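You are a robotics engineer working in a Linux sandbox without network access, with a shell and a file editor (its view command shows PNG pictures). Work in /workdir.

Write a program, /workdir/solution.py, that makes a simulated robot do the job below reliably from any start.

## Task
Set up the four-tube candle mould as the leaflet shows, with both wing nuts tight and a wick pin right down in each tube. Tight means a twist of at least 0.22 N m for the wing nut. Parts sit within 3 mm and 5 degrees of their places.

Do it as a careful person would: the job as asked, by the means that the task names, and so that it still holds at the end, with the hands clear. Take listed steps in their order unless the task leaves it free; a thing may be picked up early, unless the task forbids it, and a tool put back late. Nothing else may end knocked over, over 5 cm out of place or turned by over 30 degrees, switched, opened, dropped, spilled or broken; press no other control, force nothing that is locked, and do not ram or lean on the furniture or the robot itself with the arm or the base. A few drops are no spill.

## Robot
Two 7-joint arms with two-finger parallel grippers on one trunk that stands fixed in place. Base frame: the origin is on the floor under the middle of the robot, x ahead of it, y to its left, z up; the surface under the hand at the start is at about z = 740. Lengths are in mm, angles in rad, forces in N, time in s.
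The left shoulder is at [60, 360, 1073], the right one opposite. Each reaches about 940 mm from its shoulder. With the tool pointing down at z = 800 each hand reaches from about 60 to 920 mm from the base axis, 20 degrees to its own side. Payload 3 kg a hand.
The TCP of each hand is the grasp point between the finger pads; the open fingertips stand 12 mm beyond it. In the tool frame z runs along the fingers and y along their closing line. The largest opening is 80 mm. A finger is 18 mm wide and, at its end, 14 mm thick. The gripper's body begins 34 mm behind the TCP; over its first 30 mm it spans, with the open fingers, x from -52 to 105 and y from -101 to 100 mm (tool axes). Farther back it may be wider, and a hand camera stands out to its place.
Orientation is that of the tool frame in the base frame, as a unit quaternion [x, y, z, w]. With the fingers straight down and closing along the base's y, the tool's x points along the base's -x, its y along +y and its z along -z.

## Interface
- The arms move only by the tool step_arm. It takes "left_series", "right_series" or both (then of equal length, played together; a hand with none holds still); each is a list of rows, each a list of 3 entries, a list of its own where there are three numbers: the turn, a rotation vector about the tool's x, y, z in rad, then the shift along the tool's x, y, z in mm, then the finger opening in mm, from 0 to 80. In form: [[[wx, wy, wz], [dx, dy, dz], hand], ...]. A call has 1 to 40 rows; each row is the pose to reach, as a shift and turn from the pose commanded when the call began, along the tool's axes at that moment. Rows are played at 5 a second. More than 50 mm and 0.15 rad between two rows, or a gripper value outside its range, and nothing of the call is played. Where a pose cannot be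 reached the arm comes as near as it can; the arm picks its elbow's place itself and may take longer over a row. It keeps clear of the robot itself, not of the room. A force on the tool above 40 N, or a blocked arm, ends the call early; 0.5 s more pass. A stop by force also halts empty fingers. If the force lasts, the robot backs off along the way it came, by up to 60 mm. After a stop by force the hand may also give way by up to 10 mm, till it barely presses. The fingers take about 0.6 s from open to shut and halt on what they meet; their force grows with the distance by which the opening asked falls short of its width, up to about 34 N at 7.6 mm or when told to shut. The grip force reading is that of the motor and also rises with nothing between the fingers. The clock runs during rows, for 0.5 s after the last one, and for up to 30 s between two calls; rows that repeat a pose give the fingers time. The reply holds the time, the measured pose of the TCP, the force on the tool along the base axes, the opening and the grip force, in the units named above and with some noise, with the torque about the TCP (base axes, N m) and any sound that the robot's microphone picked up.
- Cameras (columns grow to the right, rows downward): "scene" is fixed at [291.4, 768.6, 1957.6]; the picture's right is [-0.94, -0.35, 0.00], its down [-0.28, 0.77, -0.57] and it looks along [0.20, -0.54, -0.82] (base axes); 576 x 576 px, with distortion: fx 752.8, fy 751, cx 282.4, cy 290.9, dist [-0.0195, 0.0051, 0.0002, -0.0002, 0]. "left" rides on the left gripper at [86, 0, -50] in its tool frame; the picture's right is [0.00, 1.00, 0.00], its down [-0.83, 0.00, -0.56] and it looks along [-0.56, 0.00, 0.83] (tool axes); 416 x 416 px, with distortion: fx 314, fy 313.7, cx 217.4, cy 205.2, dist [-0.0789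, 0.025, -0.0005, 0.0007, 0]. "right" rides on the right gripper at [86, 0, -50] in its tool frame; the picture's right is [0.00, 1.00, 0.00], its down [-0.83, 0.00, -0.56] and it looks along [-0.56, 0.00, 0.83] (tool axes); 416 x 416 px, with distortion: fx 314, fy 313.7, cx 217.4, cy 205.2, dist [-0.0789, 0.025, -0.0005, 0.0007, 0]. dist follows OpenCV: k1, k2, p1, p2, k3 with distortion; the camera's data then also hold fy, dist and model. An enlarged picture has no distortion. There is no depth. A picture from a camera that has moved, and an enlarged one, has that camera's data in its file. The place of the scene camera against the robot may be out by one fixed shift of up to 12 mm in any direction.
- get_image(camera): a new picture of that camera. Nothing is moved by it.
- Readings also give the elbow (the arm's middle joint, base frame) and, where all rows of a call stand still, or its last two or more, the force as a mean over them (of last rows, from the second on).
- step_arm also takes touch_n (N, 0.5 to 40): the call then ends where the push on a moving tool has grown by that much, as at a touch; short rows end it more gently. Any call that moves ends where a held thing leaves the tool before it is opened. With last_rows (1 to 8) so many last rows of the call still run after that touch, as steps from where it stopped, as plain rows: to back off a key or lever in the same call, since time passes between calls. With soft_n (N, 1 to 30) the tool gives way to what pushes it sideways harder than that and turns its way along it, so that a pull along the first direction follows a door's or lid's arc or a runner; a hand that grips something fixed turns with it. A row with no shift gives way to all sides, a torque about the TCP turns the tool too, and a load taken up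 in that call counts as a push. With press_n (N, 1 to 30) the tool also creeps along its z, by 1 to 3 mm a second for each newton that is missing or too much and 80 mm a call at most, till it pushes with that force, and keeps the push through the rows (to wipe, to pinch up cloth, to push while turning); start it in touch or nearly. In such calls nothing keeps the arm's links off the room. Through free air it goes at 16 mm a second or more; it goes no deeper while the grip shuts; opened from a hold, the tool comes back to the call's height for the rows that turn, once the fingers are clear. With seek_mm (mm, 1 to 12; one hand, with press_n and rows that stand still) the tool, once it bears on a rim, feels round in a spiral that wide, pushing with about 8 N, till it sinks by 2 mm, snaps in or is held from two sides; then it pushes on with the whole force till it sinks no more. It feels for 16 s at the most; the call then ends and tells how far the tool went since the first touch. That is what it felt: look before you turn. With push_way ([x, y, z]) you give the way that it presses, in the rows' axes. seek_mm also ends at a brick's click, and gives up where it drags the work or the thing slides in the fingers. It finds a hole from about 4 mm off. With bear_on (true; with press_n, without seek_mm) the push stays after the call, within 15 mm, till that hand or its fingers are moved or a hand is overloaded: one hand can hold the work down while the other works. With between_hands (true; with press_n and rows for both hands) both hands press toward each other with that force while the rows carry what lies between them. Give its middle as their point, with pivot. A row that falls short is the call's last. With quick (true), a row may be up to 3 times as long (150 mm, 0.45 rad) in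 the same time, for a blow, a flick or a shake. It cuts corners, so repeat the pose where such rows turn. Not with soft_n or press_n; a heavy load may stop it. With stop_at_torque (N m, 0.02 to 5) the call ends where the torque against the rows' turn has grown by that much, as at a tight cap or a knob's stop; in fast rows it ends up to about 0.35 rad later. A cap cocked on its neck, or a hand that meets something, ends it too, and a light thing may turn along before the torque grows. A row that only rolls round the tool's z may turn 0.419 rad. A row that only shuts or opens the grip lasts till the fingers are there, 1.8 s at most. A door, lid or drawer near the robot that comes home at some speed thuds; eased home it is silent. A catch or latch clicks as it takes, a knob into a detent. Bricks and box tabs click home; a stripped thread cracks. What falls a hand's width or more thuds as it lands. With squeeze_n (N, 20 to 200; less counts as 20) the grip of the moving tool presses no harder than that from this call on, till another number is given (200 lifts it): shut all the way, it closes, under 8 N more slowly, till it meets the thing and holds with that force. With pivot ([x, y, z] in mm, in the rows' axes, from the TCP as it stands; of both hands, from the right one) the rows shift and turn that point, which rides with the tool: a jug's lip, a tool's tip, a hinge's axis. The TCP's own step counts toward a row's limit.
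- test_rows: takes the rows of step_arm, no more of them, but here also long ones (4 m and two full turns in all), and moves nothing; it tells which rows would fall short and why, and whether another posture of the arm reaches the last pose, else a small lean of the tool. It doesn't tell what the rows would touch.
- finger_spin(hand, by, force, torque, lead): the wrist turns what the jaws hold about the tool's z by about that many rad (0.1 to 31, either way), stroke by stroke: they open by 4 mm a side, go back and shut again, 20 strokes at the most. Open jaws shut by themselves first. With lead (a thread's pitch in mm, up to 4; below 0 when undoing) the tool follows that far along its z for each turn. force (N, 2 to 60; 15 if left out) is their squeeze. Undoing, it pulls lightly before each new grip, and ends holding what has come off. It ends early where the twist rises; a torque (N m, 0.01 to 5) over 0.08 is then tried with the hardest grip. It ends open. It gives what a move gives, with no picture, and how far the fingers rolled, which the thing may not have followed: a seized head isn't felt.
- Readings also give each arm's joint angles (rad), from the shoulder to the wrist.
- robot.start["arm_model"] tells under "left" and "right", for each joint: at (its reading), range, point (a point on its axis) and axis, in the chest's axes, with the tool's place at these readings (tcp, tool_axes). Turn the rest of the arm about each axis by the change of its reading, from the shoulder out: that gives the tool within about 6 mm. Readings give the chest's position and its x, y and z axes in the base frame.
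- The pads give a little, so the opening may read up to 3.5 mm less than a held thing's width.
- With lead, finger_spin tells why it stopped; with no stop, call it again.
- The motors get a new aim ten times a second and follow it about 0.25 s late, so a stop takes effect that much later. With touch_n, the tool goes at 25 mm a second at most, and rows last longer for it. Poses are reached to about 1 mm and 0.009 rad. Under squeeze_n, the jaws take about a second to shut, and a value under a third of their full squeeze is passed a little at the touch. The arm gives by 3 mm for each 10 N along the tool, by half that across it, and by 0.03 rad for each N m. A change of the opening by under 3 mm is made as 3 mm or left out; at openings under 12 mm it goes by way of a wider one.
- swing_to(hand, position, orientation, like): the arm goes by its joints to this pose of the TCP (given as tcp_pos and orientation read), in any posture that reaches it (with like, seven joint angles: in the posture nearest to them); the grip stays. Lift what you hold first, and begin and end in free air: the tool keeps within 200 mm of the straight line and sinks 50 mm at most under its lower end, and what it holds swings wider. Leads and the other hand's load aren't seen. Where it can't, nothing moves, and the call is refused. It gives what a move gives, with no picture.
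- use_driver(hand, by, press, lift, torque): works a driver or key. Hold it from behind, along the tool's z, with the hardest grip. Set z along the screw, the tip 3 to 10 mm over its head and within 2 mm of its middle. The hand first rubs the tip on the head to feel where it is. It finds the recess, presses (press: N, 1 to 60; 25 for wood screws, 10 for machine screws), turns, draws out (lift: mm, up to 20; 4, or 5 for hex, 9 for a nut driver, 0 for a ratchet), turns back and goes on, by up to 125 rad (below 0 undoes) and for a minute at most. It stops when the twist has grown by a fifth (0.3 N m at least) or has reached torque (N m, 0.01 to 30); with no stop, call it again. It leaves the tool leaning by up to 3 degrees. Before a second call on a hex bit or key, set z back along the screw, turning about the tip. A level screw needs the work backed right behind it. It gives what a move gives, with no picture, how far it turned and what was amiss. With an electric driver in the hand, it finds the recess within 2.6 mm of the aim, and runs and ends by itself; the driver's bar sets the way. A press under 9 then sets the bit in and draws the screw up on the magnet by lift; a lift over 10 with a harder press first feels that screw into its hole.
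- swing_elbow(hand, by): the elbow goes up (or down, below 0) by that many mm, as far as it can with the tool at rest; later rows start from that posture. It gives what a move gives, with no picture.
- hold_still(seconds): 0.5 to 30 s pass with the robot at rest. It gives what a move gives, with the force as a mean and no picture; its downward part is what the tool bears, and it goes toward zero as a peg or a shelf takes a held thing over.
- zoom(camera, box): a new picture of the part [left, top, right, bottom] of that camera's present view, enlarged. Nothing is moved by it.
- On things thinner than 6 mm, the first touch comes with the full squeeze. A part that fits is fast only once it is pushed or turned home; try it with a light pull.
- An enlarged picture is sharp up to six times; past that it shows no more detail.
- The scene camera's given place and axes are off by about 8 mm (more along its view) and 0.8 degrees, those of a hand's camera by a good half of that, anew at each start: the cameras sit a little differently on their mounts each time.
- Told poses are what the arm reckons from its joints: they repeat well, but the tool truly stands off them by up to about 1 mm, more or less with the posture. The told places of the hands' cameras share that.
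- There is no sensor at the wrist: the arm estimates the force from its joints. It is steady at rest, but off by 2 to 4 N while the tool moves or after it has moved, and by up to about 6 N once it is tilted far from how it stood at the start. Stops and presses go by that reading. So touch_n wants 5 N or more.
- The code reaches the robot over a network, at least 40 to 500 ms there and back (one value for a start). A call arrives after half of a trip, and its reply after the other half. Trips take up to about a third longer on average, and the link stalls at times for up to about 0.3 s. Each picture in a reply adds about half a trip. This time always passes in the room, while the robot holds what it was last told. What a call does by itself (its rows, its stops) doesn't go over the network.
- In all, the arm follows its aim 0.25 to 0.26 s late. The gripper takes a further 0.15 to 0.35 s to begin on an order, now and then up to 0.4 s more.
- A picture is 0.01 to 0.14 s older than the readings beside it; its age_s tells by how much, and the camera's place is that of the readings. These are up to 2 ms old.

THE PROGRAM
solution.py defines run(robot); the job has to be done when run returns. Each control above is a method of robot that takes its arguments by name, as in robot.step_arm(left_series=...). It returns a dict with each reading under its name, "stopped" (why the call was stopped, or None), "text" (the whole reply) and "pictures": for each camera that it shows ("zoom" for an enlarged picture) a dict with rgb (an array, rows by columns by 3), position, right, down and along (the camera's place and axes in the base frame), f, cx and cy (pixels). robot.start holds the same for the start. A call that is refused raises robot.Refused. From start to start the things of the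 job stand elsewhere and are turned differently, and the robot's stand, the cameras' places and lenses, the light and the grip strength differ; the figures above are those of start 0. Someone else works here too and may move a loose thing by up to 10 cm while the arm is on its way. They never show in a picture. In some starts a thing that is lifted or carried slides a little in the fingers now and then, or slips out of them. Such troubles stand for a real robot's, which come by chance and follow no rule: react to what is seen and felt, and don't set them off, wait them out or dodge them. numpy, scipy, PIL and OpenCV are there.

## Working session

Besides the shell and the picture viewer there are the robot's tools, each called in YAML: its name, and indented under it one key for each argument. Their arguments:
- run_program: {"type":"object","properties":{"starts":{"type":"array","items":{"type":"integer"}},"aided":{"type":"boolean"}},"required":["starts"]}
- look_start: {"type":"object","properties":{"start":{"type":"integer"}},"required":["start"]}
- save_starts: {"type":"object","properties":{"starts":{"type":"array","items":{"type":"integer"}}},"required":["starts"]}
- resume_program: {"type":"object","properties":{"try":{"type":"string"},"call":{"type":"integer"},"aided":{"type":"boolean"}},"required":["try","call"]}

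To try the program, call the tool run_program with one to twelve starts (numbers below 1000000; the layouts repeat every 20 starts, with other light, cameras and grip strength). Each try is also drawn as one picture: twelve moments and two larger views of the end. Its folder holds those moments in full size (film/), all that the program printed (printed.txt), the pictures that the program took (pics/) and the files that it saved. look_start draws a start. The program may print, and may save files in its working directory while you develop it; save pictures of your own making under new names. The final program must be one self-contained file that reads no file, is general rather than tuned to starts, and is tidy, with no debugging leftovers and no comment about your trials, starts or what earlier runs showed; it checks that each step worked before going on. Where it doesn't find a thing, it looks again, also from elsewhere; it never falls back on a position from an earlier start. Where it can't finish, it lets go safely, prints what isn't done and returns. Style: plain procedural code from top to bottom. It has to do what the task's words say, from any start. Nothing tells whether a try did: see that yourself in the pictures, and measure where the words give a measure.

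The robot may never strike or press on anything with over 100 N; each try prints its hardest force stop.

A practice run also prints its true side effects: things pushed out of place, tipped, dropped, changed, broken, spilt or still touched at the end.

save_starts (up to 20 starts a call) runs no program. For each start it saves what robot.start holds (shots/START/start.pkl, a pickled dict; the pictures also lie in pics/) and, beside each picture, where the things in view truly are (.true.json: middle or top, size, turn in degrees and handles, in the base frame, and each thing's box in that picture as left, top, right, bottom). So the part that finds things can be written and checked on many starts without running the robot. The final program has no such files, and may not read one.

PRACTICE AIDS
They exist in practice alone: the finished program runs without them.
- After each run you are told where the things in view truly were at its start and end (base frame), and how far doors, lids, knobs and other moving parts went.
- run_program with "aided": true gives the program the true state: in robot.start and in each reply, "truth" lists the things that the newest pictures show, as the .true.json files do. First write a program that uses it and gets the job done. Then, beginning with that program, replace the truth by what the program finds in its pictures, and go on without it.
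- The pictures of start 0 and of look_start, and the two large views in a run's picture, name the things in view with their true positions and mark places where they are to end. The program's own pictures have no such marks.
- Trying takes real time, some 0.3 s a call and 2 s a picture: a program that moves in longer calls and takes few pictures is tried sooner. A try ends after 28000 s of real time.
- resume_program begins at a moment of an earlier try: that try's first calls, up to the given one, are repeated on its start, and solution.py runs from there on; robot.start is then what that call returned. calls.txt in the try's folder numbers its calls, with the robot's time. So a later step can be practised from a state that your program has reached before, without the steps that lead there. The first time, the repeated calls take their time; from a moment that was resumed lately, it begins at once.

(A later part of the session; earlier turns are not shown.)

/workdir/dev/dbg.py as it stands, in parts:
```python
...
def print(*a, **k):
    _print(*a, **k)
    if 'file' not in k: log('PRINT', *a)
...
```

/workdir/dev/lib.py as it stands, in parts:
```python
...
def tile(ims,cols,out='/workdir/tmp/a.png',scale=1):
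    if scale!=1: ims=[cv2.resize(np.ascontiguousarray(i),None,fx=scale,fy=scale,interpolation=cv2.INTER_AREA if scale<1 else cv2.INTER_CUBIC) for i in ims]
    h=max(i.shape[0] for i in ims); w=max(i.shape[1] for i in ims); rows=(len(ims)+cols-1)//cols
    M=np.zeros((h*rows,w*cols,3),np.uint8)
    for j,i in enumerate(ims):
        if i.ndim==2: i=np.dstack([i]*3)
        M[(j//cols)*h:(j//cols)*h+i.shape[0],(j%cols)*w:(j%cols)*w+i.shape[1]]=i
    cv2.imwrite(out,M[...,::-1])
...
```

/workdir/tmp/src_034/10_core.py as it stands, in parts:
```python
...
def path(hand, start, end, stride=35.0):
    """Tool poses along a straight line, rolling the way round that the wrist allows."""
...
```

```bash
cd /workdir; grep -n -B8 -A22 "did not get hold" runs/035_start182/log.txt | grep -v swing_to | cut -c1-220; grep -n "TAKE pin" runs/035_start182/log.txt
```

```text
397-[547 1109]   fit#133 pin  [-0. -0. -0.] [-0.  0. -0.] sup 0.75 at [ 630.32 -367.93  750.21]
398-[547 1109] STUDY pin [ 609.25 -407.4   754.97] tilt 96 worth 0.75
399-[547 1109] TAKE pin right cost 20.0 lean 12 yaw 59  open 50 [ 629.74 -368.62  755.11] to rest [ 529.   -278.    753.36] tip 90
401-[551 1144]   fit#134 pin  [0.62 1.02 0.02] [-1.14 -0.02  0.02] sup 0.79 at [ 630.94 -366.95  749.84]
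402-[552 1148] step_arm r {'touch_n': 8.0} pos [ 630.6 -367.5  757.9] F [ 1.9 -1.4  0.7] M [ 0.08  0.18 -0.15] open 49.9 | stopped in row 13 (right hand): touch
403-[553 1150] step_arm r {'touch_n': 6.0} pos [ 630.8 -367.6  757.9] F [ 1.3 -1.3  0.7] M [ 0.07  0.13 -0.12] open 49.9 | stopped in row 4 (right hand): touch
404-[554 1151]   shut 21.1
405:[557 1158] PRINT Setback: the fingers did not get hold of the pin
406-[558 1160] hold_still r {'seconds': 1.5} pos [ 635.  -367.   812.3] F [ 0.7 -0.9 -1. ] M [ 0.01  0.03 -0.25] open 49.9 | 
407-[558 1160] NO ROUTE right [ 616.77 -406.33 1077.  ]
414-[573 1190] search pin 3 [([657, -423, 745], 87), ([452, -405, 826], 1), ([502, -412, 826], 1)]
419-[581 1211]   fit#135 pin  [-0. -0. -0.] [0. 0. 0.] sup 0.78 at [ 647.25 -380.04  746.74]
420-[581 1211] STUDY pin [ 657.74 -423.65  743.15] tilt 85 worth 0.78
421-[581 1211] TAKE pin right cost 15.5 lean 0 yaw -77  open 17 [ 651.24 -396.79  755.5 ] to rest [ 529.  -278.   750.5] tip 90
423-[585 1233]   fit#136 pin  [-0.33 -0.06  0.32] [-1.96 -0.16 -0.46] sup 0.83 at [ 647.11 -380.01  746.25]
424-[586 1236] step_arm r {'touch_n': 8.0} pos [ 651.5 -395.8  755.4] F [ 1.3 -1.5  0.6] M [ 0.15  0.14 -0.15] open 17.3 | 
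425-[587 1238]   shut 1.9
426-[588 1239]   width 1.9
399:[547 1109] TAKE pin right cost 20.0 lean 12 yaw 59  open 50 [ 629.74 -368.62  755.11] to rest [ 529.   -278.    753.36] tip 90
421:[581 1211] TAKE pin right cost 15.5 lean 0 yaw -77  open 17 [ 651.24 -396.79  755.5 ] to rest [ 529.  -278.   750.5] tip 90
439:[605 1276] TAKE pin right cost 5.9 lean 19 yaw 179  open 27 [ 555.15 -278.27  759.14] to rest [449.9    2.93 880.15] tip 0
454:[623 1324] TAKE pin right cost 0.6 lean 0 yaw 43  open 27 [449.9    2.93 908.15] to seat
475:[642 1366] TAKE pin right cost 0.8 lean 2 yaw -10  open 27 [ 500.81 -410.21  901.9 ] to seat
497:[662 1418] TAKE pin right cost 1.2 lean 1 yaw -10  open 27 [ 451.66 -406.78  901.74] to seat
519:[682 1470] TAKE pin right cost 1.6 lean 1 yaw -10  open 27 [ 393.08 -394.56  902.99] to seat
```

```bash
cd /workdir; cat src/10_core.py src/20_calibrate.py
```

```text
"""Set up the four-tube candle mould: tip formers, tubes, trough, spacers, wing nuts and wick pins, in that order.

The hands' cameras find each thing by matching the edges and colours of its shape. For each seat in the mould a hand
and a grip are chosen that keep clear of everything else; a fallen part is stood up first. Each part is lined up by
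sight, lowered by touch and looked at again in its seat, and a step that has failed is taken up anew.

Lengths are in mm and angles in degrees, but for joint angles; poses are 4 x 4 matrices in the base frame.
"""
from itertools import product

import cv2
import numpy as np
from scipy.optimize import least_squares
from scipy.spatial.transform import Rotation

HANDS = ("left", "right")
OTHER = {"left": "right", "right": "left"}
SIDE = {"left": 1.0, "right": -1.0}
SHOULDER = {hand: np.array([60.0, 360.0 * SIDE[hand]]) for hand in HANDS}
UP = np.array([0.0, 0.0, 1.0])
TABLE = 740.0
TRAY = TABLE + 4.0

ARM = {hand: {"grip": 80.0, "mount": np.zeros(6), "held": None} for hand in HANDS}
WORLD = {}
THINGS = []
FAILED_POSES = []
HAND_SKINS = {}


class Trouble(Exception):
    """A step did not work out."""


# ---------------------------------------------------------------- geometry

def turn(axis, degrees):
    return Rotation.from_rotvec(np.radians(degrees) * np.asarray(axis, float)).as_matrix()


def rot_z(degrees):
    return turn(UP, degrees)


def pose(position, rotation=np.eye(3)):
    matrix = np.eye(4)
    matrix[:3, :3], matrix[:3, 3] = rotation, position
    return matrix


def apply(matrix, points):
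    return np.asarray(points, float) @ matrix[:3, :3].T + matrix[:3, 3]


def shifted(matrix, offset):
    return pose(matrix[:3, 3] + offset, matrix[:3, :3])


def unit(vectors):
    return vectors / (np.linalg.norm(vectors, axis=-1, keepdims=True) + 1e-12)


def heading(vector):
    return np.degrees(np.arctan2(vector[1], vector[0]))


def wrap(degrees, period=360.0):
    return (degrees + period / 2) % period - period / 2


def alike(first, second, millimetres, degrees):
    """Whether two poses differ by less than a distance and an angle."""
    cosine = (np.trace(first[:3, :3].T @ second[:3, :3]) - 1) / 2
    return np.linalg.norm(first[:3, 3] - second[:3, 3]) < millimetres and cosine > np.cos(np.radians(degrees))


def tool_down(yaw, pitch=0.0):
    """Fingers down; a positive pitch lifts the camera and points the fingers to its side."""
    return rot_z(yaw) @ np.diag([-1.0, 1.0, -1.0]) @ turn([0, 1, 0], pitch)


def bearing(hand, matrix):
    return heading(matrix[:2, 3] - SHOULDER[hand])


def middle_yaw(hand, matrix):
    """The yaw at which the wrist is in the middle of its roll, at the place of a tool pose."""
    return bearing(hand, matrix) - 45 * SIDE[hand]


def tool_yaw(hand, matrix):
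    """The yaw of a tool pose, counted within the span that the wrist can roll through."""
    middle = middle_yaw(hand, matrix)
    return middle + wrap(heading(matrix[:3, 1]) - 90 - middle)


# ---------------------------------------------------------------- arms

def forward(hand, angles):
    """The tool's pose, and each joint's axis and a point on it, at these joint angles."""
    model = WORLD["arm_model"][hand]
    turns = Rotation.from_rotvec(unit(np.array(model["axis"])) * (angles - model["at"])[:, None]).as_matrix()
    chain, axes, points = pose(WORLD["chest"]), [], []
    for axis, point, rotation in zip(model["axis"], model["point"], turns):
        axes.append(chain[:3, :3] @ axis)
        points.append(apply(chain, point))
        chain = chain @ pose(point - rotation @ point, rotation)
    return chain @ pose(model["tcp"], np.array(model["tool_axes"]).T), np.array(axes), np.array(points)


def posture(hand, target, near=None, swivel=0.0):
    """Joint angles for a tool pose, clear of the joint limits; None if there are none.

    The elbow is on top, unless the search sets out from angles near by, or swivel lets it wander sideways.
    """
    low, high = (np.array(WORLD["arm_model"][hand]["range"]) + [0.04, -0.04]).T
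    low[3] = 0.6 if near is None else min(0.6, near[3])
    inward, yaw = -SIDE[hand] * np.radians([bearing(hand, target), tool_yaw(hand, target)])
    angles = np.array([inward, 0.3, 0, 2.0, 0, 0.8, inward - yaw]) if near is None else near
    ease, misses = np.array([1, 1, swivel, 1, 1, 1, 1]), [np.inf] * 4
    while len(misses) < 5 or misses[-1] < 0.8 * misses[-5]:
        tool, axes, points = forward(hand, angles)
        error = np.r_[(target[:3, 3] - tool[:3, 3]) / 300,
                      Rotation.from_matrix(target[:3, :3] @ tool[:3, :3].T).as_rotvec()]
        misses.append(np.linalg.norm(error))
        if misses[-1] < 0.003:
            return angles
        free, motions = ease, np.c_[np.cross(axes, tool[:3, 3] - points) / 300, axes].T
        for _ in range(2):
            jacobian = motions * free
            step = free * (jacobian.T @ np.linalg.solve(jacobian @ jacobian.T + 0.002 * np.eye(6), error))
            free = free * ~((angles <= low) & (step < 0) | (angles >= high) & (step > 0))
        angles = np.clip(angles + step * 0.5 / max(0.5, np.abs(step).max()), low, high)
    return None


def any_posture(hand, target, near=None):
    angles = posture(hand, target, near)
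    return posture(hand, target, near, 0.4) if angles is None else angles


def hand_boxes(opening):
    """Boxes in the tool frame that hold the hand: four for the fingers, then the rest."""
    inner = opening / 2
    spans = [((-9, inner, -9), (9, inner + 14, 12)), ((-9, -inner - 14, -9), (9, -inner, 12)),
             ((-11, inner, -36), (11, inner + 27, -9)), ((-11, -inner - 27, -36), (11, -inner, -9)),
             ((-22, -103, -102), (22, 103, -34)), ((-53, -19, -80), (-20, 19, -38)),
             ((74, -17, -78), (110, 17, -38)), ((20, -12, -90), (80, 12, -55))]
    return np.array(spans, float)


def note(reply):
    """Keep the readings of a reply."""
    for hand in HANDS:
        rotation = Rotation.from_quat(reply[hand + "_orientation"]).as_matrix()
        ARM[hand].update(pose=pose(reply[hand + "_tcp_pos"], rotation),
                         opening=reply[hand + "_opening"],
                         force=np.array(reply[hand + "_wrist_force"]),
                         moment=np.array(reply[hand + "_moment"]),
                         angles=np.array(reply[hand + "_joint angles"]))
        if ARM[hand]["held"]:
            ARM[hand]["held"]["place"] = ARM[hand]["pose"] @ ARM[hand]["hold"]
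    return reply


def path(hand, start, end, stride=35.0):
    """Tool poses along a straight line, rolling the way round that the wrist allows."""
    yaws = tool_yaw(hand, start), tool_yaw(hand, end)
    first, last = rot_z(-yaws[0]) @ start[:3, :3], rot_z(-yaws[1]) @ end[:3, :3]
    lean = Rotation.from_matrix(last @ first.T).as_rotvec()
    shift = end[:3, 3] - start[:3, 3]
    roll = wrap(yaws[1] - yaws[0]) if alike(start, end, np.inf, 70) else yaws[1] - yaws[0]
    count = int(max(np.linalg.norm(shift) / stride, (np.radians(abs(roll)) + np.linalg.norm(lean)) / 0.13)) + 1
    return [pose(start[:3, 3] + share * shift,
                 rot_z(yaws[0] + share * roll) @ Rotation.from_rotvec(share * lean).as_matrix() @ first)
            for share in np.arange(1, count + 1) / count]


def play(robot, paths, **options):
    """Play a list of tool poses for one hand or both, and return why it stopped, if it did."""
    length = max(len(poses) for poses in paths.values())
    bases = {hand: ARM[hand]["pose"] for hand in paths}
    done = 0
    while done < length:
        series, count = {}, min(40, length - done)
        for hand, poses in paths.items():
            steps = [np.linalg.inv(bases[hand]) @ poses[min(k, len(poses) - 1)] for k in range(done, done + count)]
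            turns = [Rotation.from_matrix(step[:3, :3]).as_rotvec() for step in steps]
            series[hand] = [[w.tolist(), step[:3, 3].tolist(), float(ARM[hand]["grip"])]
                            for w, step in zip(turns, steps)]
            count = min([count] + [k + 1 for k, w in enumerate(turns) if np.linalg.norm(w) > 2.9])
        reply = note(robot.step_arm(**{hand + "_series": rows[:count] for hand, rows in series.items()}, **options))
        if reply["stopped"]:
            return reply["stopped"]
        done += count
        bases = {hand: poses[min(done, len(poses)) - 1] for hand, poses in paths.items()}
    return None


def move(robot, hand, *targets, stride=35.0, rest=1, **options):
    """Go through the given tool poses in straight lines."""
    poses, start = [], ARM[hand]["pose"]
    for target in targets:
        poses += path(hand, start, target, stride)
        start = target
    return play(robot, {hand: poses + poses[-1:] * rest}, **options)


def fingers(robot, hand, opening):
    ARM[hand]["grip"] = opening
    play(robot, {hand: [ARM[hand]["pose"]]})


def is_at(hand, target, millimetres):
    return alike(ARM[hand]["pose"], target, millimetres, 3)


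# ---------------------------------------------------------------- cameras

def view_of(hand, picture):
    """A picture together with the place of its camera, as told."""
    left, _, right = np.linalg.svd(np.array([picture["right"], picture["down"], picture["along"]]).T)
    return {"hand": hand, "rgb": np.asarray(picture["rgb"]), "told": pose(picture["position"], left @ right),
            "focal": np.array([picture["f"], picture.get("fy", picture["f"])]),
            "centre": np.array([picture["cx"], picture["cy"]]) - 0.5,
            "dist": np.array(picture.get("dist", np.zeros(5)), float),
            "tool": ARM[hand]["pose"], "opening": ARM[hand]["opening"]}


def mounted(view, mount):
    """The view with its camera's true place: mount is a shift in mm and a turn in 1/300 rad."""
    return dict(view, camera=view["told"] @ pose(mount[:3], Rotation.from_rotvec(mount[3:] / 300).as_matrix()))


def project(view, points):
    local = (np.asarray(points, float) - view["camera"][:3, 3]) @ view["camera"][:3, :3]
    depth = np.maximum(local[..., 2], 1e-3)
    x, y = np.clip(local[..., 0] / depth, -1.5, 1.5), np.clip(local[..., 1] / depth, -1.5, 1.5)
    k1, k2, p1, p2, k3 = view["dist"]
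    r2 = x * x + y * y
    scale = 1 + r2 * (k1 + r2 * (k2 + r2 * k3))
    bent = np.stack([x * scale + 2 * p1 * x * y + p2 * (r2 + 2 * x * x),
                     y * scale + p1 * (r2 + 2 * y * y) + 2 * p2 * x * y], -1)
    return view["centre"] + view["focal"] * bent


def rays(view, pixels):
    flat = (np.asarray(pixels, float).reshape(-1, 1, 2) - view["centre"]) / view["focal"]
    flat = cv2.undistortPoints(flat, np.eye(3), view["dist"]).reshape(-1, 2)
    return unit(np.c_[flat, np.ones(len(flat))] @ view["camera"][:3, :3].T)


def picture(robot, hand):
    return mounted(view_of(hand, robot.get_image(camera=hand)["pictures"][hand]), ARM[hand]["mount"])


def close_up(robot, hand, points, margin=12.0):
    """An enlarged picture that takes in these points, as far as the camera sees them."""
    lens = ARM[hand]["lens"]
    now = mounted(dict(lens, told=ARM[hand]["pose"] @ np.linalg.inv(lens["tool"]) @ lens["told"]), ARM[hand]["mount"])
    size = lens["rgb"].shape[0]
    pixels = np.clip(project(now, points).reshape(-1, 2), 0, size)
    half = np.clip(np.ptp(pixels, axis=0).max() / 2 + margin, size / 12, size / 2)
    middle = np.clip((pixels.min(0) + pixels.max(0)) / 2, half, size - half)
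    reply = robot.zoom(camera=hand, box=[int(round(v)) for v in np.r_[middle - half, middle + half]])
    return mounted(view_of(hand, reply["pictures"]["zoom"]), ARM[hand]["mount"])


def aim(point, distance, yaw, pitch):
    """The tool pose from which the hand's camera looks at a point."""
    rotation, eye, gaze = tool_down(yaw, pitch), np.array([86, 0, -50]), np.array([-0.5625, 0, 0.8268])
    return pose(np.asarray(point, float) - rotation @ (eye + distance * gaze), rotation)


def wake(robot):
    """Keep what the start tells about the arms and their cameras."""
    WORLD["arm_model"] = robot.start["arm_model"]
    WORLD["chest"] = np.array(robot.start["chest position"])
    note(robot.start)
    for hand in HANDS:
        ARM[hand]["lens"] = view_of(hand, robot.start["pictures"][hand])


# ---------------------------------------------------------------- where each camera sits on its hand

def in_sight(view, pixels):
    """Whether pixels lie in the picture and beside the fingers."""
    size = view["rgb"].shape[0]
    free = np.ones((size, size), np.uint8)
    for low, high in hand_boxes(view["opening"])[:4]:
        corners = np.stack(np.meshgrid(*np.array([low - 1.0, high + 1.0]).T), -1).reshape(-1, 3)
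        outline = cv2.convexHull(project(view, apply(view["tool"], corners)).astype(np.int32))
        cv2.fillConvexPoly(free, outline, 0)
    free[[0, 1, -2, -1]] = free[:, [0, 1, -2, -1]] = 0
    index = np.clip(np.rint(pixels), 0, size - 1).astype(int)
    return free[index[..., 1], index[..., 0]] > 0


def flattened(view, image, xs, ys, height):
    """An image as it would look from straight above if all lay at one height, and where it is seen."""
    points = np.stack(np.broadcast_arrays(xs[None, :], ys[:, None], height), -1)
    pixels = project(view, points).astype(np.float32)
    return cv2.remap(image, pixels[..., 0], pixels[..., 1], cv2.INTER_LINEAR), in_sight(view, pixels)


def follow_specks(views, middle, reach):
    """The pixels at which small features near the table show in each view; NaN where they do not."""
    xs, ys, half = middle[0] + np.arange(-280, 280), middle[1] + np.arange(-280, 280), 10
    maps, seen = [], []
    for view in views:
        grey, valid = flattened(view, np.sqrt(view["rgb"].mean(-1, dtype=np.float32)), xs, ys, TRAY)
        maps.append(cv2.GaussianBlur(grey, (0, 0), 1.0) - cv2.GaussianBlur(grey, (0, 0), 5.0))
        inner = cv2.erode(valid.astype(np.uint8), np.ones((25, 25), np.uint8))
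        seen.append(inner * np.pad(np.ones((480, 480), np.uint8), 40))
    tracks = []
    for column, row in cv2.goodFeaturesToTrack(np.clip(maps[0], -0.4, 0.4), 500, 0.02, 12, mask=seen[0],
                                               blockSize=7).reshape(-1, 2).astype(int):
        patch = maps[0][row - half:row + half + 1, column - half:column + half + 1]
        track = np.full((len(views), 2), np.nan)
        for k, view in enumerate(views):
            wide = half + reach
            match = cv2.matchTemplate(maps[k][row - wide:row + wide + 1, column - wide:column + wide + 1], patch,
                                      cv2.TM_CCOEFF_NORMED)
            _, best, _, (i, j) = cv2.minMaxLoc(match)
            if not seen[k][row, column] or best < 0.85 or min(i, j) == 0 or max(i, j) == 2 * reach:
                continue
            peak = match[j - 1:j + 2, i - 1:i + 2]
            skew = (peak[2, 2] + peak[0, 0] - peak[0, 2] - peak[2, 0]) / 4
            bend = np.array([[np.diff(peak[1], 2)[0], skew], [skew, np.diff(peak[:, 1], 2)[0]]])
            if np.linalg.eigvalsh(bend)[1] < -0.04:
                fine = np.linalg.solve(bend, [(peak[1, 0] - peak[1, 2]) / 2, (peak[0, 1] - peak[2, 1]) / 2])
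                track[k] = project(view, [xs[column] + i - reach + fine[0], ys[row] + j - reach + fine[1], TRAY])
        if np.isfinite(track[:, 0]).sum() >= 3:
            tracks.append(track)
    return np.array(tracks)


def speck_errors(mount, views, tracks):
    """How far, in pixels, the rays to each speck miss the point that lies nearest to them all."""
    views = [mounted(view, mount) for view in views]
    seen = np.isfinite(tracks[..., 0])
    ways = np.stack([rays(view, np.nan_to_num(tracks[:, k], nan=200.0)) for k, view in enumerate(views)], 1)
    across = (np.eye(3) - ways[..., None] * ways[..., None, :]) * seen[..., None, None]
    eyes = np.array([view["camera"][:3, 3] for view in views])
    points = np.linalg.solve(across.sum(1), np.einsum("ijkl,jl->ik", across, eyes)[..., None])[..., 0]
    return (np.stack([project(view, points) for view in views], 1) - tracks)[seen].ravel()


def calibrate(views, middle):
    """The camera's offset on its mount, from specks that several views share."""
    mount = np.zeros(6)
    for reach in (22, 5, 3):
        tracks = follow_specks([mounted(view, mount) for view in views], middle, reach)
        if len(tracks) < 12:
            raise Trouble("the hand's camera shows too little to tell how it is mounted")
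        mount = least_squares(speck_errors, mount, loss="cauchy", f_scale=0.3, args=(views, tracks)).x
    return mount
```

```bash
cd /workdir; cat src/75_nuts.py src/85_push.py; cat dev/build.sh
```

```text
# ---------------------------------------------------------------- the wing nuts

THREAD = 1.25
# The twist to be felt, in N m: the 0.22 that is asked for, and a margin for the error of the reading.
TIGHT = 0.36
FIRST_TURN = 165
# The tool's pose in a nut's frame with the fingers shut on the hub, one on each side of the wings.
FLAT_GRIP = pose([0, 0, 15.5], tool_down(0))


def best_sweep(hands, nut, seat, grip, span):
    """The first hand that can turn a nut clockwise by a span of degrees, and the nut's seat at the start; or None."""
    around, seats = surroundings(nut), spun(seat, 15)
    for hand in hands:
        tools = [mould() @ place @ grip for place in seats]
        costs = np.array([pose_cost(hand, tool, False, 52, around, np.inf) for tool in tools])
        totals = np.full(len(seats), np.inf)
        for k in range(len(seats)):
            window = k - np.arange(span // 15 + 1)
            if tool_yaw(hand, tools[k]) > tool_yaw(hand, tools[window[-1]]):
                totals[k] = costs[window].max() + costs[window].mean()
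        if np.isfinite(totals.min()):
            return hand, seats[totals.argmin()]
    return None, None


def start_nut(robot, hand, seat):
    """Set the held nut on its stud and turn it till a light pull shows that the thread has caught."""
    nut = ARM[hand]["held"]
    _, seat = best_sweep([hand], nut, seat, np.linalg.inv(ARM[hand]["hold"]), FIRST_TURN)
    if seat is None:
        raise Trouble("there is no room to start the wing nut")
    line_up(robot, hand, seat)
    creep(robot, hand, over(hand, mould() @ seat, SEATS["nut"][1] + 3), over(hand, mould() @ seat, 0), stride=1.0)
    turns = [nudge([0, 0, 0, 0, 0, -angle], pose(nut["place"][:3, 3])) for angle in np.linspace(0, FIRST_TURN, 22)]
    press(robot, hand, [each @ ARM[hand]["pose"] for each in turns], 5)
    low = ARM[hand]["pose"]
    creep(robot, hand, shifted(low, 7 * UP), stride=1.0)
    if not is_at(hand, low, 3.5):
        go(robot, hand, shifted(ARM[hand]["pose"], 25 * UP), stride=10.0)
        raise Trouble("the wing nut did not catch its thread")
    nut["seat"] = np.linalg.inv(mould()) @ pose(nut["place"][:3, 3], rot_z(heading(nut["place"][:3, 0])))
    nut["hand"] = hand
    let_go(robot, hand)


def sight_nut(robot, hand, nut):
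    """Correct a nut's height on its stud and the way its wings point."""
    views, guess = [close_up(robot, hand, skin_of(nut))], nut["place"]
    for spin in (12, 45, 90, 135):
        nut["place"] = guess @ pose([0, 0, 0], rot_z(spin))
        fit(nut, views, (0.6, 0.6, 0.8, 0, 0, 18))
        fit(nut, views, (0.3, 0.3, 0.4, 0, 0, 4))
        if support(nut, views) > 0.55:
            nut["place"] = pose([*guess[:2, 3], (guess[2, 3] + nut["place"][2, 3]) / 2], nut["place"][:3, :3])
            nut["seat"] = np.linalg.inv(mould()) @ nut["place"]
            return
    nut["place"] = guess
    raise Trouble("the wing nut does not show on its stud")


def roll_to(robot, hand, yaw, step, **options):
    """Roll an upright tool round its own axis to a yaw, and return the twist that it feels there at rest."""
    angle = tool_yaw(hand, ARM[hand]["pose"]) - yaw
    count = int(abs(angle) / step) + 1
    rolls = [pose([0, 0, 0], rot_z(angle * min(k / count, 1))) for k in range(1, count + 3)]
    play(robot, {hand: [ARM[hand]["pose"] @ roll for roll in rolls]}, **options)
    return ARM[hand]["moment"][2]


def stroke(robot, hand, nut, last, idle):
    """Grip a nut and turn it as far as the last yaw, or till it is tight; let go, and return its twist."""
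    yaw = first = tool_yaw(hand, ARM[hand]["pose"])
    height, twist = height_over(nut, seat_of("nut", 0)), idle
    fingers(robot, hand, 0)
    for _ in range(40):
        if 11 < ARM[hand]["opening"] < 19 and yaw > last + 3 and twist - idle < TIGHT + 0.1:
            if twist - idle > 0.1:
                twist = roll_to(robot, hand, yaw - 5, 6)
            else:
                roll_to(robot, hand, last, 22 if height > 2 else 7, stop_at_torque=0.6)
                twist = roll_to(robot, hand, tool_yaw(hand, ARM[hand]["pose"]) - 3, 6)
            yaw = tool_yaw(hand, ARM[hand]["pose"])
    held = ARM[hand]["pose"]
    fingers(robot, hand, 54)
    pulled = (held - ARM[hand]["pose"])[:2, 3]
    nut["place"] = pose(nut["place"][:3, 3] + [*(0.6 * pulled), -min(THREAD * (first - yaw) / 360, max(height, 0))],
                        rot_z(yaw - first) @ nut["place"][:3, :3])
    return twist


def tighten(robot, nut):
    """Run a nut down its stud, half a turn at a time, till the twist that it takes shows it to be tight."""
    span = 210
    carry_parts(things("frame")[0])
    hand, first = best_sweep([nut["hand"], OTHER[nut["hand"]]], nut, nut["seat"], FLAT_GRIP, span)
    if hand is None:
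        raise Trouble("there is no room to tighten the wing nut")
    last, idle = tool_yaw(hand, mould() @ first @ FLAT_GRIP) - span, None

    def astride():
        yaw = last + span - (last + span - heading(nut["place"][:3, 0])) % 180
        return pose(apply(nut["place"], FLAT_GRIP[:3, 3]), tool_down(yaw))

    travel(robot, hand, shifted(astride(), 40 * UP), 54)
    sight_nut(robot, hand, nut)
    go(robot, hand, shifted(astride(), 40 * UP), shifted(astride(), 20 * UP))
    for _ in range(26):
        roll_to(robot, hand, tool_yaw(hand, astride()), 22)
        go(robot, hand, astride(), stride=8.0)
        twist = stroke(robot, hand, nut, last, ARM[hand]["moment"][2] if idle is None else idle)
        idle = ARM[hand]["moment"][2]
        sight_nut(robot, hand, nut)
        if twist - idle > TIGHT:
            nut["tight"] = height_over(nut, seat_of("nut", 0)) < 2
            break
    go(robot, hand, shifted(ARM[hand]["pose"], 45 * UP), stride=10.0)
    if not nut.get("tight"):
        raise Trouble("the wing nut did not come tight on its spacer")


# ---------------------------------------------------------------- pushing a part out of a tight spot

def ways_clear(part, around):
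    """The directions and distances by which a part can slide over the floor to where there is room to grip it."""
    (low, high), place = SHAPES[part["kind"]]["box"], part["place"]
    core = apply(place, (SHAPES[part["kind"]]["skin"] - low) * (1 - 7 / (high - low)) + low + 3.5)
    heights, table = relief(around["points"], 2, 0), table_area(part)
    holds = pinches(part)[:30] if part["kind"] == "trough" and not upright(part) else grips(part)
    for angle in heading(place[:3, 0 if abs(place[2, 2]) > 0.9 else 2]) + np.arange(0, 360, 15):
        way, roomy = rot_z(angle)[:, 0], 0
        for length in range(10, 300, 10):
            points = core + length * way
            if not (clear_of(heights, points) and in_room(points) and table.take(cells_of(points)).any()):
                break
            costs = (pose_cost(hand, shifted(tool, length * way), True, round(width) + 14, around, 12)
                     for _, tool, width in holds[::len(holds) // 60 * 2 + 1] for hand in HANDS)
            roomy = roomy + 1 if any(cost < 12 for cost in costs) else 0
            if roomy == 3:
                yield way, length
                break


def plan_push(part):
    """The hand, and the poses between which its shut fingers best push a part clear; None if they cannot."""
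    around, all_round, best, bound = surroundings(part), surroundings(), None, 60.0
    points = skin_of(part)
    middle, floor = points.mean(0), floor_at(points.mean(0))
    levels = {floor + 1.5, max(points[:, 2].max() - 14, floor + 1.5), max(points[:, 2].max() - 8, floor + 1.5)}
    for way, length in ways_clear(part, around):
        rear = ((points - middle) @ way)[np.abs((points - middle) @ np.cross(UP, way)) < 14].min()
        for hand, yaw, pitch, gap, aside, level in product(HANDS, range(0, 360, 30), PITCHES + (42,), (14, 20, 33),
                                                           (0, 6, -6), levels):
            tips = pose(middle + (rear - gap) * way + aside * np.cross(UP, way), tool_down(heading(way) + yaw, pitch))
            start = shifted(tips, (level + 9 * abs(tips[2, 0]) - middle[2]) * UP) @ pose([0, 0, -12])
            tools = [shifted(start, shift * way) for shift in np.linspace(0, length + gap - 12, 5)]
            cost = length / 20 + abs(wrap(yaw, 90)) / 6 + abs(aside) + (level - floor) / 6
            cost += 12 * max(-start[:3, 2] @ way, 0)
            for tool, near in zip(tools, [all_round] + [around] * 4):
                cost += pose_cost(hand, tool, True, 0, near, 3 * (bound - cost)) / 3
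            if cost < bound:
                best, bound = (hand, tools[0], tools[-1]), cost
    return best


def push_clear(robot, part):
    """Push a part to where it can be gripped, and tell whether there was a way to try."""
    plan = plan_push(part)
    if plan:
        hand, start, end = plan
        run_in = RUN_IN * way_out(start, True)
        travel(robot, hand, shifted(start, run_in), 0)
        creep(robot, hand, start, stride=4.0, touch=8.0)
        if is_at(hand, start, 3):
            creep(robot, hand, end, stride=3.0)
        back = shifted(ARM[hand]["pose"], 3 * unit((start - end)[:3, 3]))
        go(robot, hand, back, shifted(back, run_in), stride=10.0)
    return bool(plan)


def make_room(robot, kind):
    """Push one of the loose parts of a kind clear, if that can be, and have them all looked for anew."""
    parts = [part for part in things(kind) if "seat" not in part]
    pushed = any(push_clear(robot, part) for part in parts)
    for part in parts:
        forget(part)
    raise Trouble(("a %s had to be pushed clear" if pushed else "no %s can be brought to its seat") % kind)
#!/bin/bash
cd /workdir; cat src/*.py > solution.py; for f in "$@"; do cat dev/$f.py >> solution.py; done; python3 -m py_compile solution.py && python3 -m pyflakes solution.py 2>/dev/null | head; wc -l solution.py
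```

```bash
cd /workdir; dev/build.sh; grep -nE "pickle|open\(|DBG|log\(.[A-Z]|truth" solution.py; md5sum solution.py; cp solution.py tmp/final_036.py; ls runs | sed 's/.*start//' | sort -n | uniq | awk '$1>=157' | tr '\n' ' '
```

```text
2061 solution.py
ea1e71cbed99f226f5bbad1297c88cd1  solution.py
166 168 169 175 177 178 179 180 181 182 183 191 192 193 
```

run_program:
  starts: [204,205,207,210,214,216,228]

```text
start 204: the program ran to its end; ended at 1380 s after 661 calls; force stops 0; side effects: none; picture: runs/036_start204/film.png
truly, at the start (base frame, mm): mould frame middle [480.0, 19.0, 821.0], turned -40.0 degrees; tip former middle [333.0, 373.0, 759.0], turned -88.0 degrees; mould tube middle [486.0, 352.0, 799.0], turned -32.0 degrees; wick pin middle [396.0, -353.0, 826.0], turned -90.0 degrees; tip former middle [369.0, 294.0, 759.0], turned -17.0 degrees; mould tube middle [475.0, 292.0, 799.0], turned -88.0 degrees; wick pin middle [448.0, -354.0, 826.0], turned -90.0 degrees; tip former middle [394.0, 411.0, 759.0], turned 82.0 degrees; mould tube middle [546.0, 356.0, 799.0], turned -133.0 degrees; wick pin middle [498.0, -352.0, 826.0], turned -90.0 degrees; tip former middle [495.0, 419.0, 759.0], turned 138.0 degrees; mould tube middle [545.0, 294.0, 799.0], turned -88.0 degrees; wick pin middle [552.0, -354.0, 826.0], turned -90.0 degrees; pouring trough middle [453.0, -207.0, 756.0], turned 0.0 degrees; spacer middle [503.0, -283.0, 752.0], turned -90.0 degrees; spacer middle [555.0, -271.0, 752.0], turned 38.0 degrees
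truly, at the end (base frame, mm): mould frame middle [480.0, 19.0, 821.0], turned -40.0 degrees; tip former middle [500.0, 2.0, 761.0], turned -129.0 degrees; mould tube middle [500.0, 2.0, 819.0], turned -117.0 degrees; wick pin middle [419.0, 71.0, 831.0], turned -131.0 degrees; tip former middle [420.0, 69.0, 761.0], turned 3.0 degrees; mould tube middle [460.0, 37.0, 819.0], turned -84.0 degrees; wick pin middle [459.0, 36.0, 831.0], turned -130.0 degrees; tip former middle [540.0, -31.0, 761.0], turned -108.0 degrees; mould tube middle [420.0, 69.0, 819.0], turned -173.0 degrees; wick pin middle [499.0, 3.0, 831.0], turned -130.0 degrees; tip former middle [460.0, 36.0, 761.0], turned 36.0 degrees; mould tube middle [540.0, -31.0, 819.0], turned 126.0 degrees; wick pin middle [539.0, -30.0, 832.0], turned -130.0 degrees; pouring trough middle [480.0, 20.0, 880.0], turned -40.0 degrees; spacer middle [384.0, 99.0, 885.0], turned 102.0 degrees; spacer middle [575.0, -61.0, 886.0], turned -124.0 degrees
The mould is set up.

start 205: the program ran to its end; ended at 1521 s after 697 calls; force stops 0; side effects: none; picture: runs/036_start205/film.png
truly, at the start (base frame, mm): mould frame middle [516.0, 41.0, 821.0], turned -94.0 degrees; tip former middle [343.0, 375.0, 759.0], turned -90.0 degrees; mould tube middle [490.0, 347.0, 799.0], turned -55.0 degrees; wick pin middle [391.0, -354.0, 826.0], turned -92.0 degrees; tip former middle [323.0, 294.0, 759.0], turned -137.0 degrees; mould tube middle [483.0, 290.0, 799.0], turned -90.0 degrees; wick pin middle [443.0, -357.0, 826.0], turned -92.0 degrees; tip former middle [621.0, 267.0, 755.0], turned 88.0 degrees; mould tube middle [618.0, 376.0, 795.0], turned -7.0 degrees; wick pin middle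 [494.0, -357.0, 826.0], turned -92.0 degrees; tip former middle [424.0, 270.0, 759.0], turned 27.0 degrees; mould tube middle [553.0, 290.0, 799.0], turned -90.0 degrees; wick pin middle [547.0, -361.0, 826.0], turned -92.0 degrees; pouring trough middle [454.0, -210.0, 756.0], turned -2.0 degrees; spacer middle [470.0, -274.0, 752.0], turned 4.0 degrees; spacer middle [561.0, -268.0, 752.0], turned 75.0 degrees
truly, at the end (base frame, mm): mould frame middle [516.0, 41.0, 821.0], turned -94.0 degrees; tip former middle [510.0, -37.0, 761.0], turned -49.0 degrees; mould tube middle [519.0, 67.0, 819.0], turned -165.0 degrees; wick pin middle [510.0, -37.0, 832.0], turned -3.0 degrees; tip former middle [518.0, 67.0, 761.0], turned -175.0 degrees; mould tube middle [515.0, 15.0, 819.0], turned -139.0 degrees; wick pin middle [515.0, 14.0, 831.0], turned -5.0 degrees; tip former middle [522.0, 118.0, 761.0], turned 98.0 degrees; mould tube middle [522.0, 118.0, 819.0], turned -72.0 degrees; wick pin middle [519.0, 66.0, 831.0], turned -4.0 degrees; tip former middle [514.0, 15.0, 761.0], turned 158.0 degrees; mould tube middle [510.0, -36.0, 819.0], turned -21.0 degrees; wick pin middle [522.0, 118.0, 831.0], turned -4.0 degrees; pouring trough middle [516.0, 41.0, 880.0], turned 86.0 degrees; spacer middle [507.0, -84.0, 886.0], turned -102.0 degrees; spacer middle [525.0, 165.0, 885.0], turned 145.0 degrees
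Setback: the spacer is no longer where it was seen
The mould is set up.

start 207: the program ran to its end; ended at 1352 s after 650 calls; force stops 0; side effects: none; picture: runs/036_start207/film.png
truly, at the start (base frame, mm): mould frame middle [543.0, 75.0, 821.0], turned -100.0 degrees; tip former middle [393.0, 425.0, 759.0], turned -90.0 degrees; mould tube middle [541.0, 472.0, 799.0], turned 92.0 degrees; wick pin middle [445.0, -312.0, 826.0], turned -93.0 degrees; tip former middle [393.0, 340.0, 759.0], turned -90.0 degrees; mould tube middle [524.0, 316.0, 799.0], turned -160.0 degrees; wick pin middle [497.0, -315.0, 826.0], turned -93.0 degrees; tip former middle [511.0, 403.0, 759.0], turned -52.0 degrees; mould tube middle [668.0, 469.0, 795.0], turned -40.0 degrees; wick pin middle [547.0, -315.0, 826.0], turned -93.0 degrees; tip former middle [670.0, 376.0, 755.0], turned -83.0 degrees; mould tube middle [596.0, 368.0, 799.0], turned -29.0 degrees; wick pin middle [704.0, -251.0, 752.0], turned 75.0 degrees; pouring trough middle [508.0, -168.0, 756.0], turned -3.0 degrees; spacer middle [566.0, -224.0, 752.0], turned 44.0 degrees; spacer middle [617.0, -231.0, 752.0], turned 10.0 degrees
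truly, at the end (base frame, mm): mould frame middle [542.0, 75.0, 821.0], turned -100.0 degrees; tip former middle [528.0, -1.0, 761.0], turned -71.0 degrees; mould tube middle [528.0, -1.0, 819.0], turned 127.0 degrees; wick pin middle [528.0, -2.0, 832.0], turned -10.0 degrees; tip former middle [537.0, 50.0, 761.0], turned -160.0 degrees; mould tube middle [537.0, 50.0, 819.0], turned 129.0 degrees; wick pin middle [537.0, 50.0, 832.0], turned -10.0 degrees; tip former middle [546.0, 101.0, 761.0], turned -48.0 degrees; mould tube middle [546.0, 101.0, 819.0], turned -126.0 degrees; wick pin middle [547.0, 101.0, 832.0], turned -9.0 degrees; tip former middle [555.0, 152.0, 761.0], turned -95.0 degrees; mould tube middle [555.0, 152.0, 819.0], turned -99.0 degrees; wick pin middle [555.0, 153.0, 832.0], turned -10.0 degrees; pouring trough middle [542.0, 75.0, 881.0], turned 80.0 degrees; spacer middle [564.0, 198.0, 886.0], turned 100.0 degrees; spacer middle [520.0, -48.0, 886.0], turned 71.0 degrees
The mould is set up.

start 210: the program ran to its end; ended at 1622 s after 662 calls; force stops 0; side effects: none; picture: runs/036_start210/film.png
truly, at the start (base frame, mm): mould frame middle [499.0, -13.0, 821.0], turned 28.0 degrees; tip former middle [343.0, 325.0, 759.0], turned -90.0 degrees; mould tube middle [483.0, 325.0, 799.0], turned -90.0 degrees; wick pin middle [389.0, -390.0, 826.0], turned -97.0 degrees; tip former middle [343.0, 240.0, 759.0], turned -90.0 degrees; mould tube middle [511.0, 257.0, 799.0], turned -95.0 degrees; wick pin middle [440.0, -397.0, 826.0], turned -97.0 degrees; tip former middle [405.0, 367.0, 759.0], turned -168.0 degrees; mould tube middle [556.0, 344.0, 799.0], turned 33.0 degrees; wick pin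 middle [490.0, -401.0, 826.0], turned -97.0 degrees; tip former middle [411.0, 240.0, 759.0], turned -90.0 degrees; mould tube middle [627.0, 246.0, 795.0], turned -33.0 degrees; wick pin middle [612.0, -378.0, 756.0], turned -163.0 degrees; pouring trough middle [464.0, -252.0, 756.0], turned -7.0 degrees; spacer middle [500.0, -307.0, 752.0], turned 89.0 degrees; spacer middle [558.0, -341.0, 752.0], turned -97.0 degrees
truly, at the end (base frame, mm): mould frame middle [498.0, -13.0, 821.0], turned 29.0 degrees; tip former middle [475.0, -26.0, 761.0], turned -91.0 degrees; mould tube middle [475.0, -26.0, 819.0], turned -91.0 degrees; wick pin middle [429.0, -51.0, 832.0], turned -61.0 degrees; tip former middle [429.0, -51.0, 761.0], turned -79.0 degrees; mould tube middle [429.0, -51.0, 819.0], turned -80.0 degrees; wick pin middle [474.0, -26.0, 832.0], turned -62.0 degrees; tip former middle [521.0, -1.0, 761.0], turned 176.0 degrees; mould tube middle [567.0, 25.0, 819.0], turned -88.0 degrees; wick pin middle [520.0, -1.0, 832.0], turned -62.0 degrees; tip former middle [567.0, 25.0, 761.0], turned 149.0 degrees; mould tube middle [521.0, -1.0, 819.0], turned -18.0 degrees; wick pin middle [566.0, 24.0, 832.0], turned -62.0 degrees; pouring trough middle [498.0, -13.0, 881.0], turned 28.0 degrees; spacer middle [608.0, 47.0, 886.0], turned 95.0 degrees; spacer middle [389.0, -73.0, 886.0], turned 111.0 degrees
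The mould is set up.

start 214: the program ran to its end; ended at 1814 s after 812 calls; force stops 0; side effects: none; picture: runs/036_start214/film.png
truly, at the start (base frame, mm): mould frame middle [483.0, 98.0, 821.0], turned -81.0 degrees; tip former middle [343.0, 425.0, 759.0], turned -90.0 degrees; mould tube middle [506.0, 457.0, 799.0], turned -60.0 degrees; wick pin middle [396.0, -303.0, 826.0], turned -90.0 degrees; tip former middle [322.0, 293.0, 759.0], turned 155.0 degrees; mould tube middle [535.0, 316.0, 799.0], turned 75.0 degrees; wick pin middle [448.0, -304.0, 826.0], turned -90.0 degrees; tip former middle [413.0, 480.0, 759.0], turned -121.0 degrees; mould tube middle [575.0, 480.0, 799.0], turned -119.0 degrees; wick pin middle [498.0, -302.0, 826.0], turned -90.0 degrees; tip former middle [411.0, 340.0, 759.0], turned -90.0 degrees; mould tube middle [624.0, 369.0, 795.0], turned -68.0 degrees; wick pin middle [653.0, -303.0, 744.0], turned 10.0 degrees; pouring trough middle [453.0, -157.0, 756.0], turned 0.0 degrees; spacer middle [483.0, -249.0, 752.0], turned 67.0 degrees; spacer middle [558.0, -233.0, 752.0], turned -90.0 degrees
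truly, at the end (base frame, mm): mould frame middle [483.0, 98.0, 821.0], turned -81.0 degrees; tip former middle [479.0, 124.0, 761.0], turned -142.0 degrees; mould tube middle [479.0, 124.0, 819.0], turned -127.0 degrees; wick pin middle [495.0, 20.0, 831.0], turned 9.0 degrees; tip former middle [487.0, 72.0, 761.0], turned 117.0 degrees; mould tube middle [488.0, 72.0, 819.0], turned 24.0 degrees; wick pin middle [488.0, 71.0, 831.0], turned 9.0 degrees; tip former middle [471.0, 174.0, 761.0], turned -172.0 degrees; mould tube middle [496.0, 20.0, 819.0], turned -65.0 degrees; wick pin middle [479.0, 123.0, 831.0], turned 9.0 degrees; tip former middle [495.0, 20.0, 761.0], turned -36.0 degrees; mould tube middle [471.0, 174.0, 819.0], turned -120.0 degrees; wick pin middle [471.0, 176.0, 831.0], turned 9.0 degrees; pouring trough middle [483.0, 98.0, 880.0], turned 99.0 degrees; spacer middle [502.0, -26.0, 885.0], turned 166.0 degrees; spacer middle [464.0, 221.0, 885.0], turned -8.0 degrees
Setback: the spacer is no longer where it was seen
The mould is set up.

start 216: the program ran to its end; ended at 1509 s after 713 calls; force stops 0; side effects: none; picture: runs/036_start216/film.png
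truly, at the start (base frame, mm): mould frame middle [480.0, -83.0, 821.0], turned -2.0 degrees; tip former middle [393.0, 375.0, 759.0], turned -90.0 degrees; mould tube middle [524.0, 348.0, 799.0], turned 75.0 degrees; wick pin middle [446.0, -353.0, 826.0], turned -90.0 degrees; tip former middle [467.0, 243.0, 759.0], turned 30.0 degrees; mould tube middle [533.0, 290.0, 799.0], turned -90.0 degrees; wick pin middle [498.0, -354.0, 826.0], turned -90.0 degrees; tip former middle [672.0, 377.0, 755.0], turned -89.0 degrees; mould tube middle [626.0, 435.0, 799.0], turned 145.0 degrees; wick pin middle [550.0, -354.0, 826.0], turned -90.0 degrees; tip former middle [465.0, 317.0, 759.0], turned 22.0 degrees; mould tube middle [678.0, 298.0, 795.0], turned 56.0 degrees; wick pin middle [602.0, -354.0, 826.0], turned -90.0 degrees; pouring trough middle [503.0, -207.0, 756.0], turned 0.0 degrees; spacer middle [553.0, -283.0, 752.0], turned -90.0 degrees; spacer middle [608.0, -283.0, 752.0], turned -90.0 degrees
truly, at the end (base frame, mm): mould frame middle [480.0, -83.0, 821.0], turned -2.0 degrees; tip former middle [403.0, -81.0, 761.0], turned -137.0 degrees; mould tube middle [507.0, -84.0, 819.0], turned 73.0 degrees; wick pin middle [402.0, -80.0, 832.0], turned -92.0 degrees; tip former middle [558.0, -86.0, 761.0], turned -16.0 degrees; mould tube middle [454.0, -82.0, 819.0], turned -148.0 degrees; wick pin middle [506.0, -84.0, 832.0], turned -92.0 degrees; tip former middle [507.0, -84.0, 761.0], turned -31.0 degrees; mould tube middle [403.0, -81.0, 819.0], turned 100.0 degrees; wick pin middle [558.0, -86.0, 832.0], turned -92.0 degrees; tip former middle [454.0, -82.0, 761.0], turned -113.0 degrees; mould tube middle [558.0, -86.0, 819.0], turned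 -96.0 degrees; wick pin middle [453.0, -82.0, 832.0], turned -92.0 degrees; pouring trough middle [480.0, -83.0, 881.0], turned 178.0 degrees; spacer middle [355.0, -80.0, 886.0], turned -27.0 degrees; spacer middle [605.0, -87.0, 886.0], turned 147.0 degrees
Setback: the left hand did not get through (stopped in row 3 (left hand): the held thing left the tool; the commanded pose is now the measured one)
Setback: the right hand did not get through (stopped in row 5 (right hand): the held thing left the tool; the commanded pose is now the measured one)
The mould is set up.

start 228: the program ran to its end; ended at 1362 s after 655 calls; force stops 0; side effects: none; picture: runs/036_start228/film.png
truly, at the start (base frame, mm): mould frame middle [485.0, 32.0, 821.0], turned -86.0 degrees; tip former middle [343.0, 375.0, 759.0], turned -90.0 degrees; mould tube middle [511.0, 396.0, 799.0], turned 67.0 degrees; wick pin middle [396.0, -353.0, 826.0], turned -90.0 degrees; tip former middle [349.0, 247.0, 759.0], turned -35.0 degrees; mould tube middle [483.0, 290.0, 799.0], turned -90.0 degrees; wick pin middle [448.0, -354.0, 826.0], turned -90.0 degrees; tip former middle [431.0, 422.0, 759.0], turned -97.0 degrees; mould tube middle [572.0, 420.0, 799.0], turned 135.0 degrees; wick pin middle [500.0, -353.0, 826.0], turned -90.0 degrees; tip former middle [428.0, 321.0, 759.0], turned -4.0 degrees; mould tube middle [626.0, 279.0, 795.0], turned -19.0 degrees; wick pin middle [679.0, -315.0, 744.0], turned 44.0 degrees; pouring trough middle [453.0, -207.0, 756.0], turned 0.0 degrees; spacer middle [503.0, -283.0, 752.0], turned -90.0 degrees; spacer middle [558.0, -283.0, 752.0], turned -90.0 degrees
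truly, at the end (base frame, mm): mould frame middle [485.0, 32.0, 821.0], turned -86.0 degrees; tip former middle [483.0, 58.0, 761.0], turned -131.0 degrees; mould tube middle [480.0, 110.0, 819.0], turned 11.0 degrees; wick pin middle [490.0, -47.0, 831.0], turned 4.0 degrees; tip former middle [490.0, -46.0, 761.0], turned 29.0 degrees; mould tube middle [486.0, 6.0, 819.0], turned -132.0 degrees; wick pin middle [486.0, 6.0, 831.0], turned 4.0 degrees; tip former middle [480.0, 110.0, 761.0], turned -152.0 degrees; mould tube middle [490.0, -46.0, 819.0], turned -100.0 degrees; wick pin middle [483.0, 57.0, 831.0], turned 4.0 degrees; tip former middle [486.0, 6.0, 761.0], turned 104.0 degrees; mould tube middle [483.0, 58.0, 819.0], turned -59.0 degrees; wick pin middle [480.0, 111.0, 831.0], turned 3.0 degrees; pouring trough middle [485.0, 32.0, 880.0], turned 94.0 degrees; spacer middle [493.0, -93.0, 885.0], turned 72.0 degrees; spacer middle [477.0, 156.0, 885.0], turned -86.0 degrees
The mould is set up.
```

```bash
cd /workdir; ls runs/036_start216 runs/036_start216/film; ls runs/036_start216/pics | tail -6; tail -5 runs/036_start216/calls.txt | cut -c1-250; cat > tmp/last.py <<'E'
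import sys,glob; sys.path.insert(0,'dev')
from lib import *
ims=[]
for d in sorted(glob.glob('runs/%s_*'%sys.argv[1])):
    f=sorted(glob.glob(d+'/pics/*zoom*.png')+glob.glob(d+'/pics/*zoom*.jpg'))[-1]; im=cv2.imread(f)[...,::-1].copy(); cv2.putText(im,d[-3:],(5,20),0,.7,(255,255,0),2); ims.append(im); print(f)
tile(ims,4,scale=.8)
E
python tmp/last.py 036
```

```text
runs/036_start216:
calls.txt
film
film.png
pics
printed.txt
solution.py

runs/036_start216/film:
00_0s.png
01_75s.png
02_99s.png
03_179s.png
04_263s.png
05_368s.png
06_460s.png
07_665s.png
08_922s.png
09_1215s.png
10_1350s.png
11_1509s.png
753_zoom.json
753_zoom.png
759_zoom.json
759_zoom.png
762_zoom.json
762_zoom.png
709 1473.8 s step_arm
710 1474.0 s zoom
711 1504.4 s swing_to
712 1506.5 s swing_to
713 1508.5 s step_arm
runs/036_start204/pics/709_zoom.png
runs/036_start205/pics/747_zoom.png
runs/036_start207/pics/698_zoom.png
runs/036_start210/pics/712_zoom.png
runs/036_start214/pics/862_zoom.png
runs/036_start216/pics/762_zoom.png
runs/036_start228/pics/703_zoom.png
```

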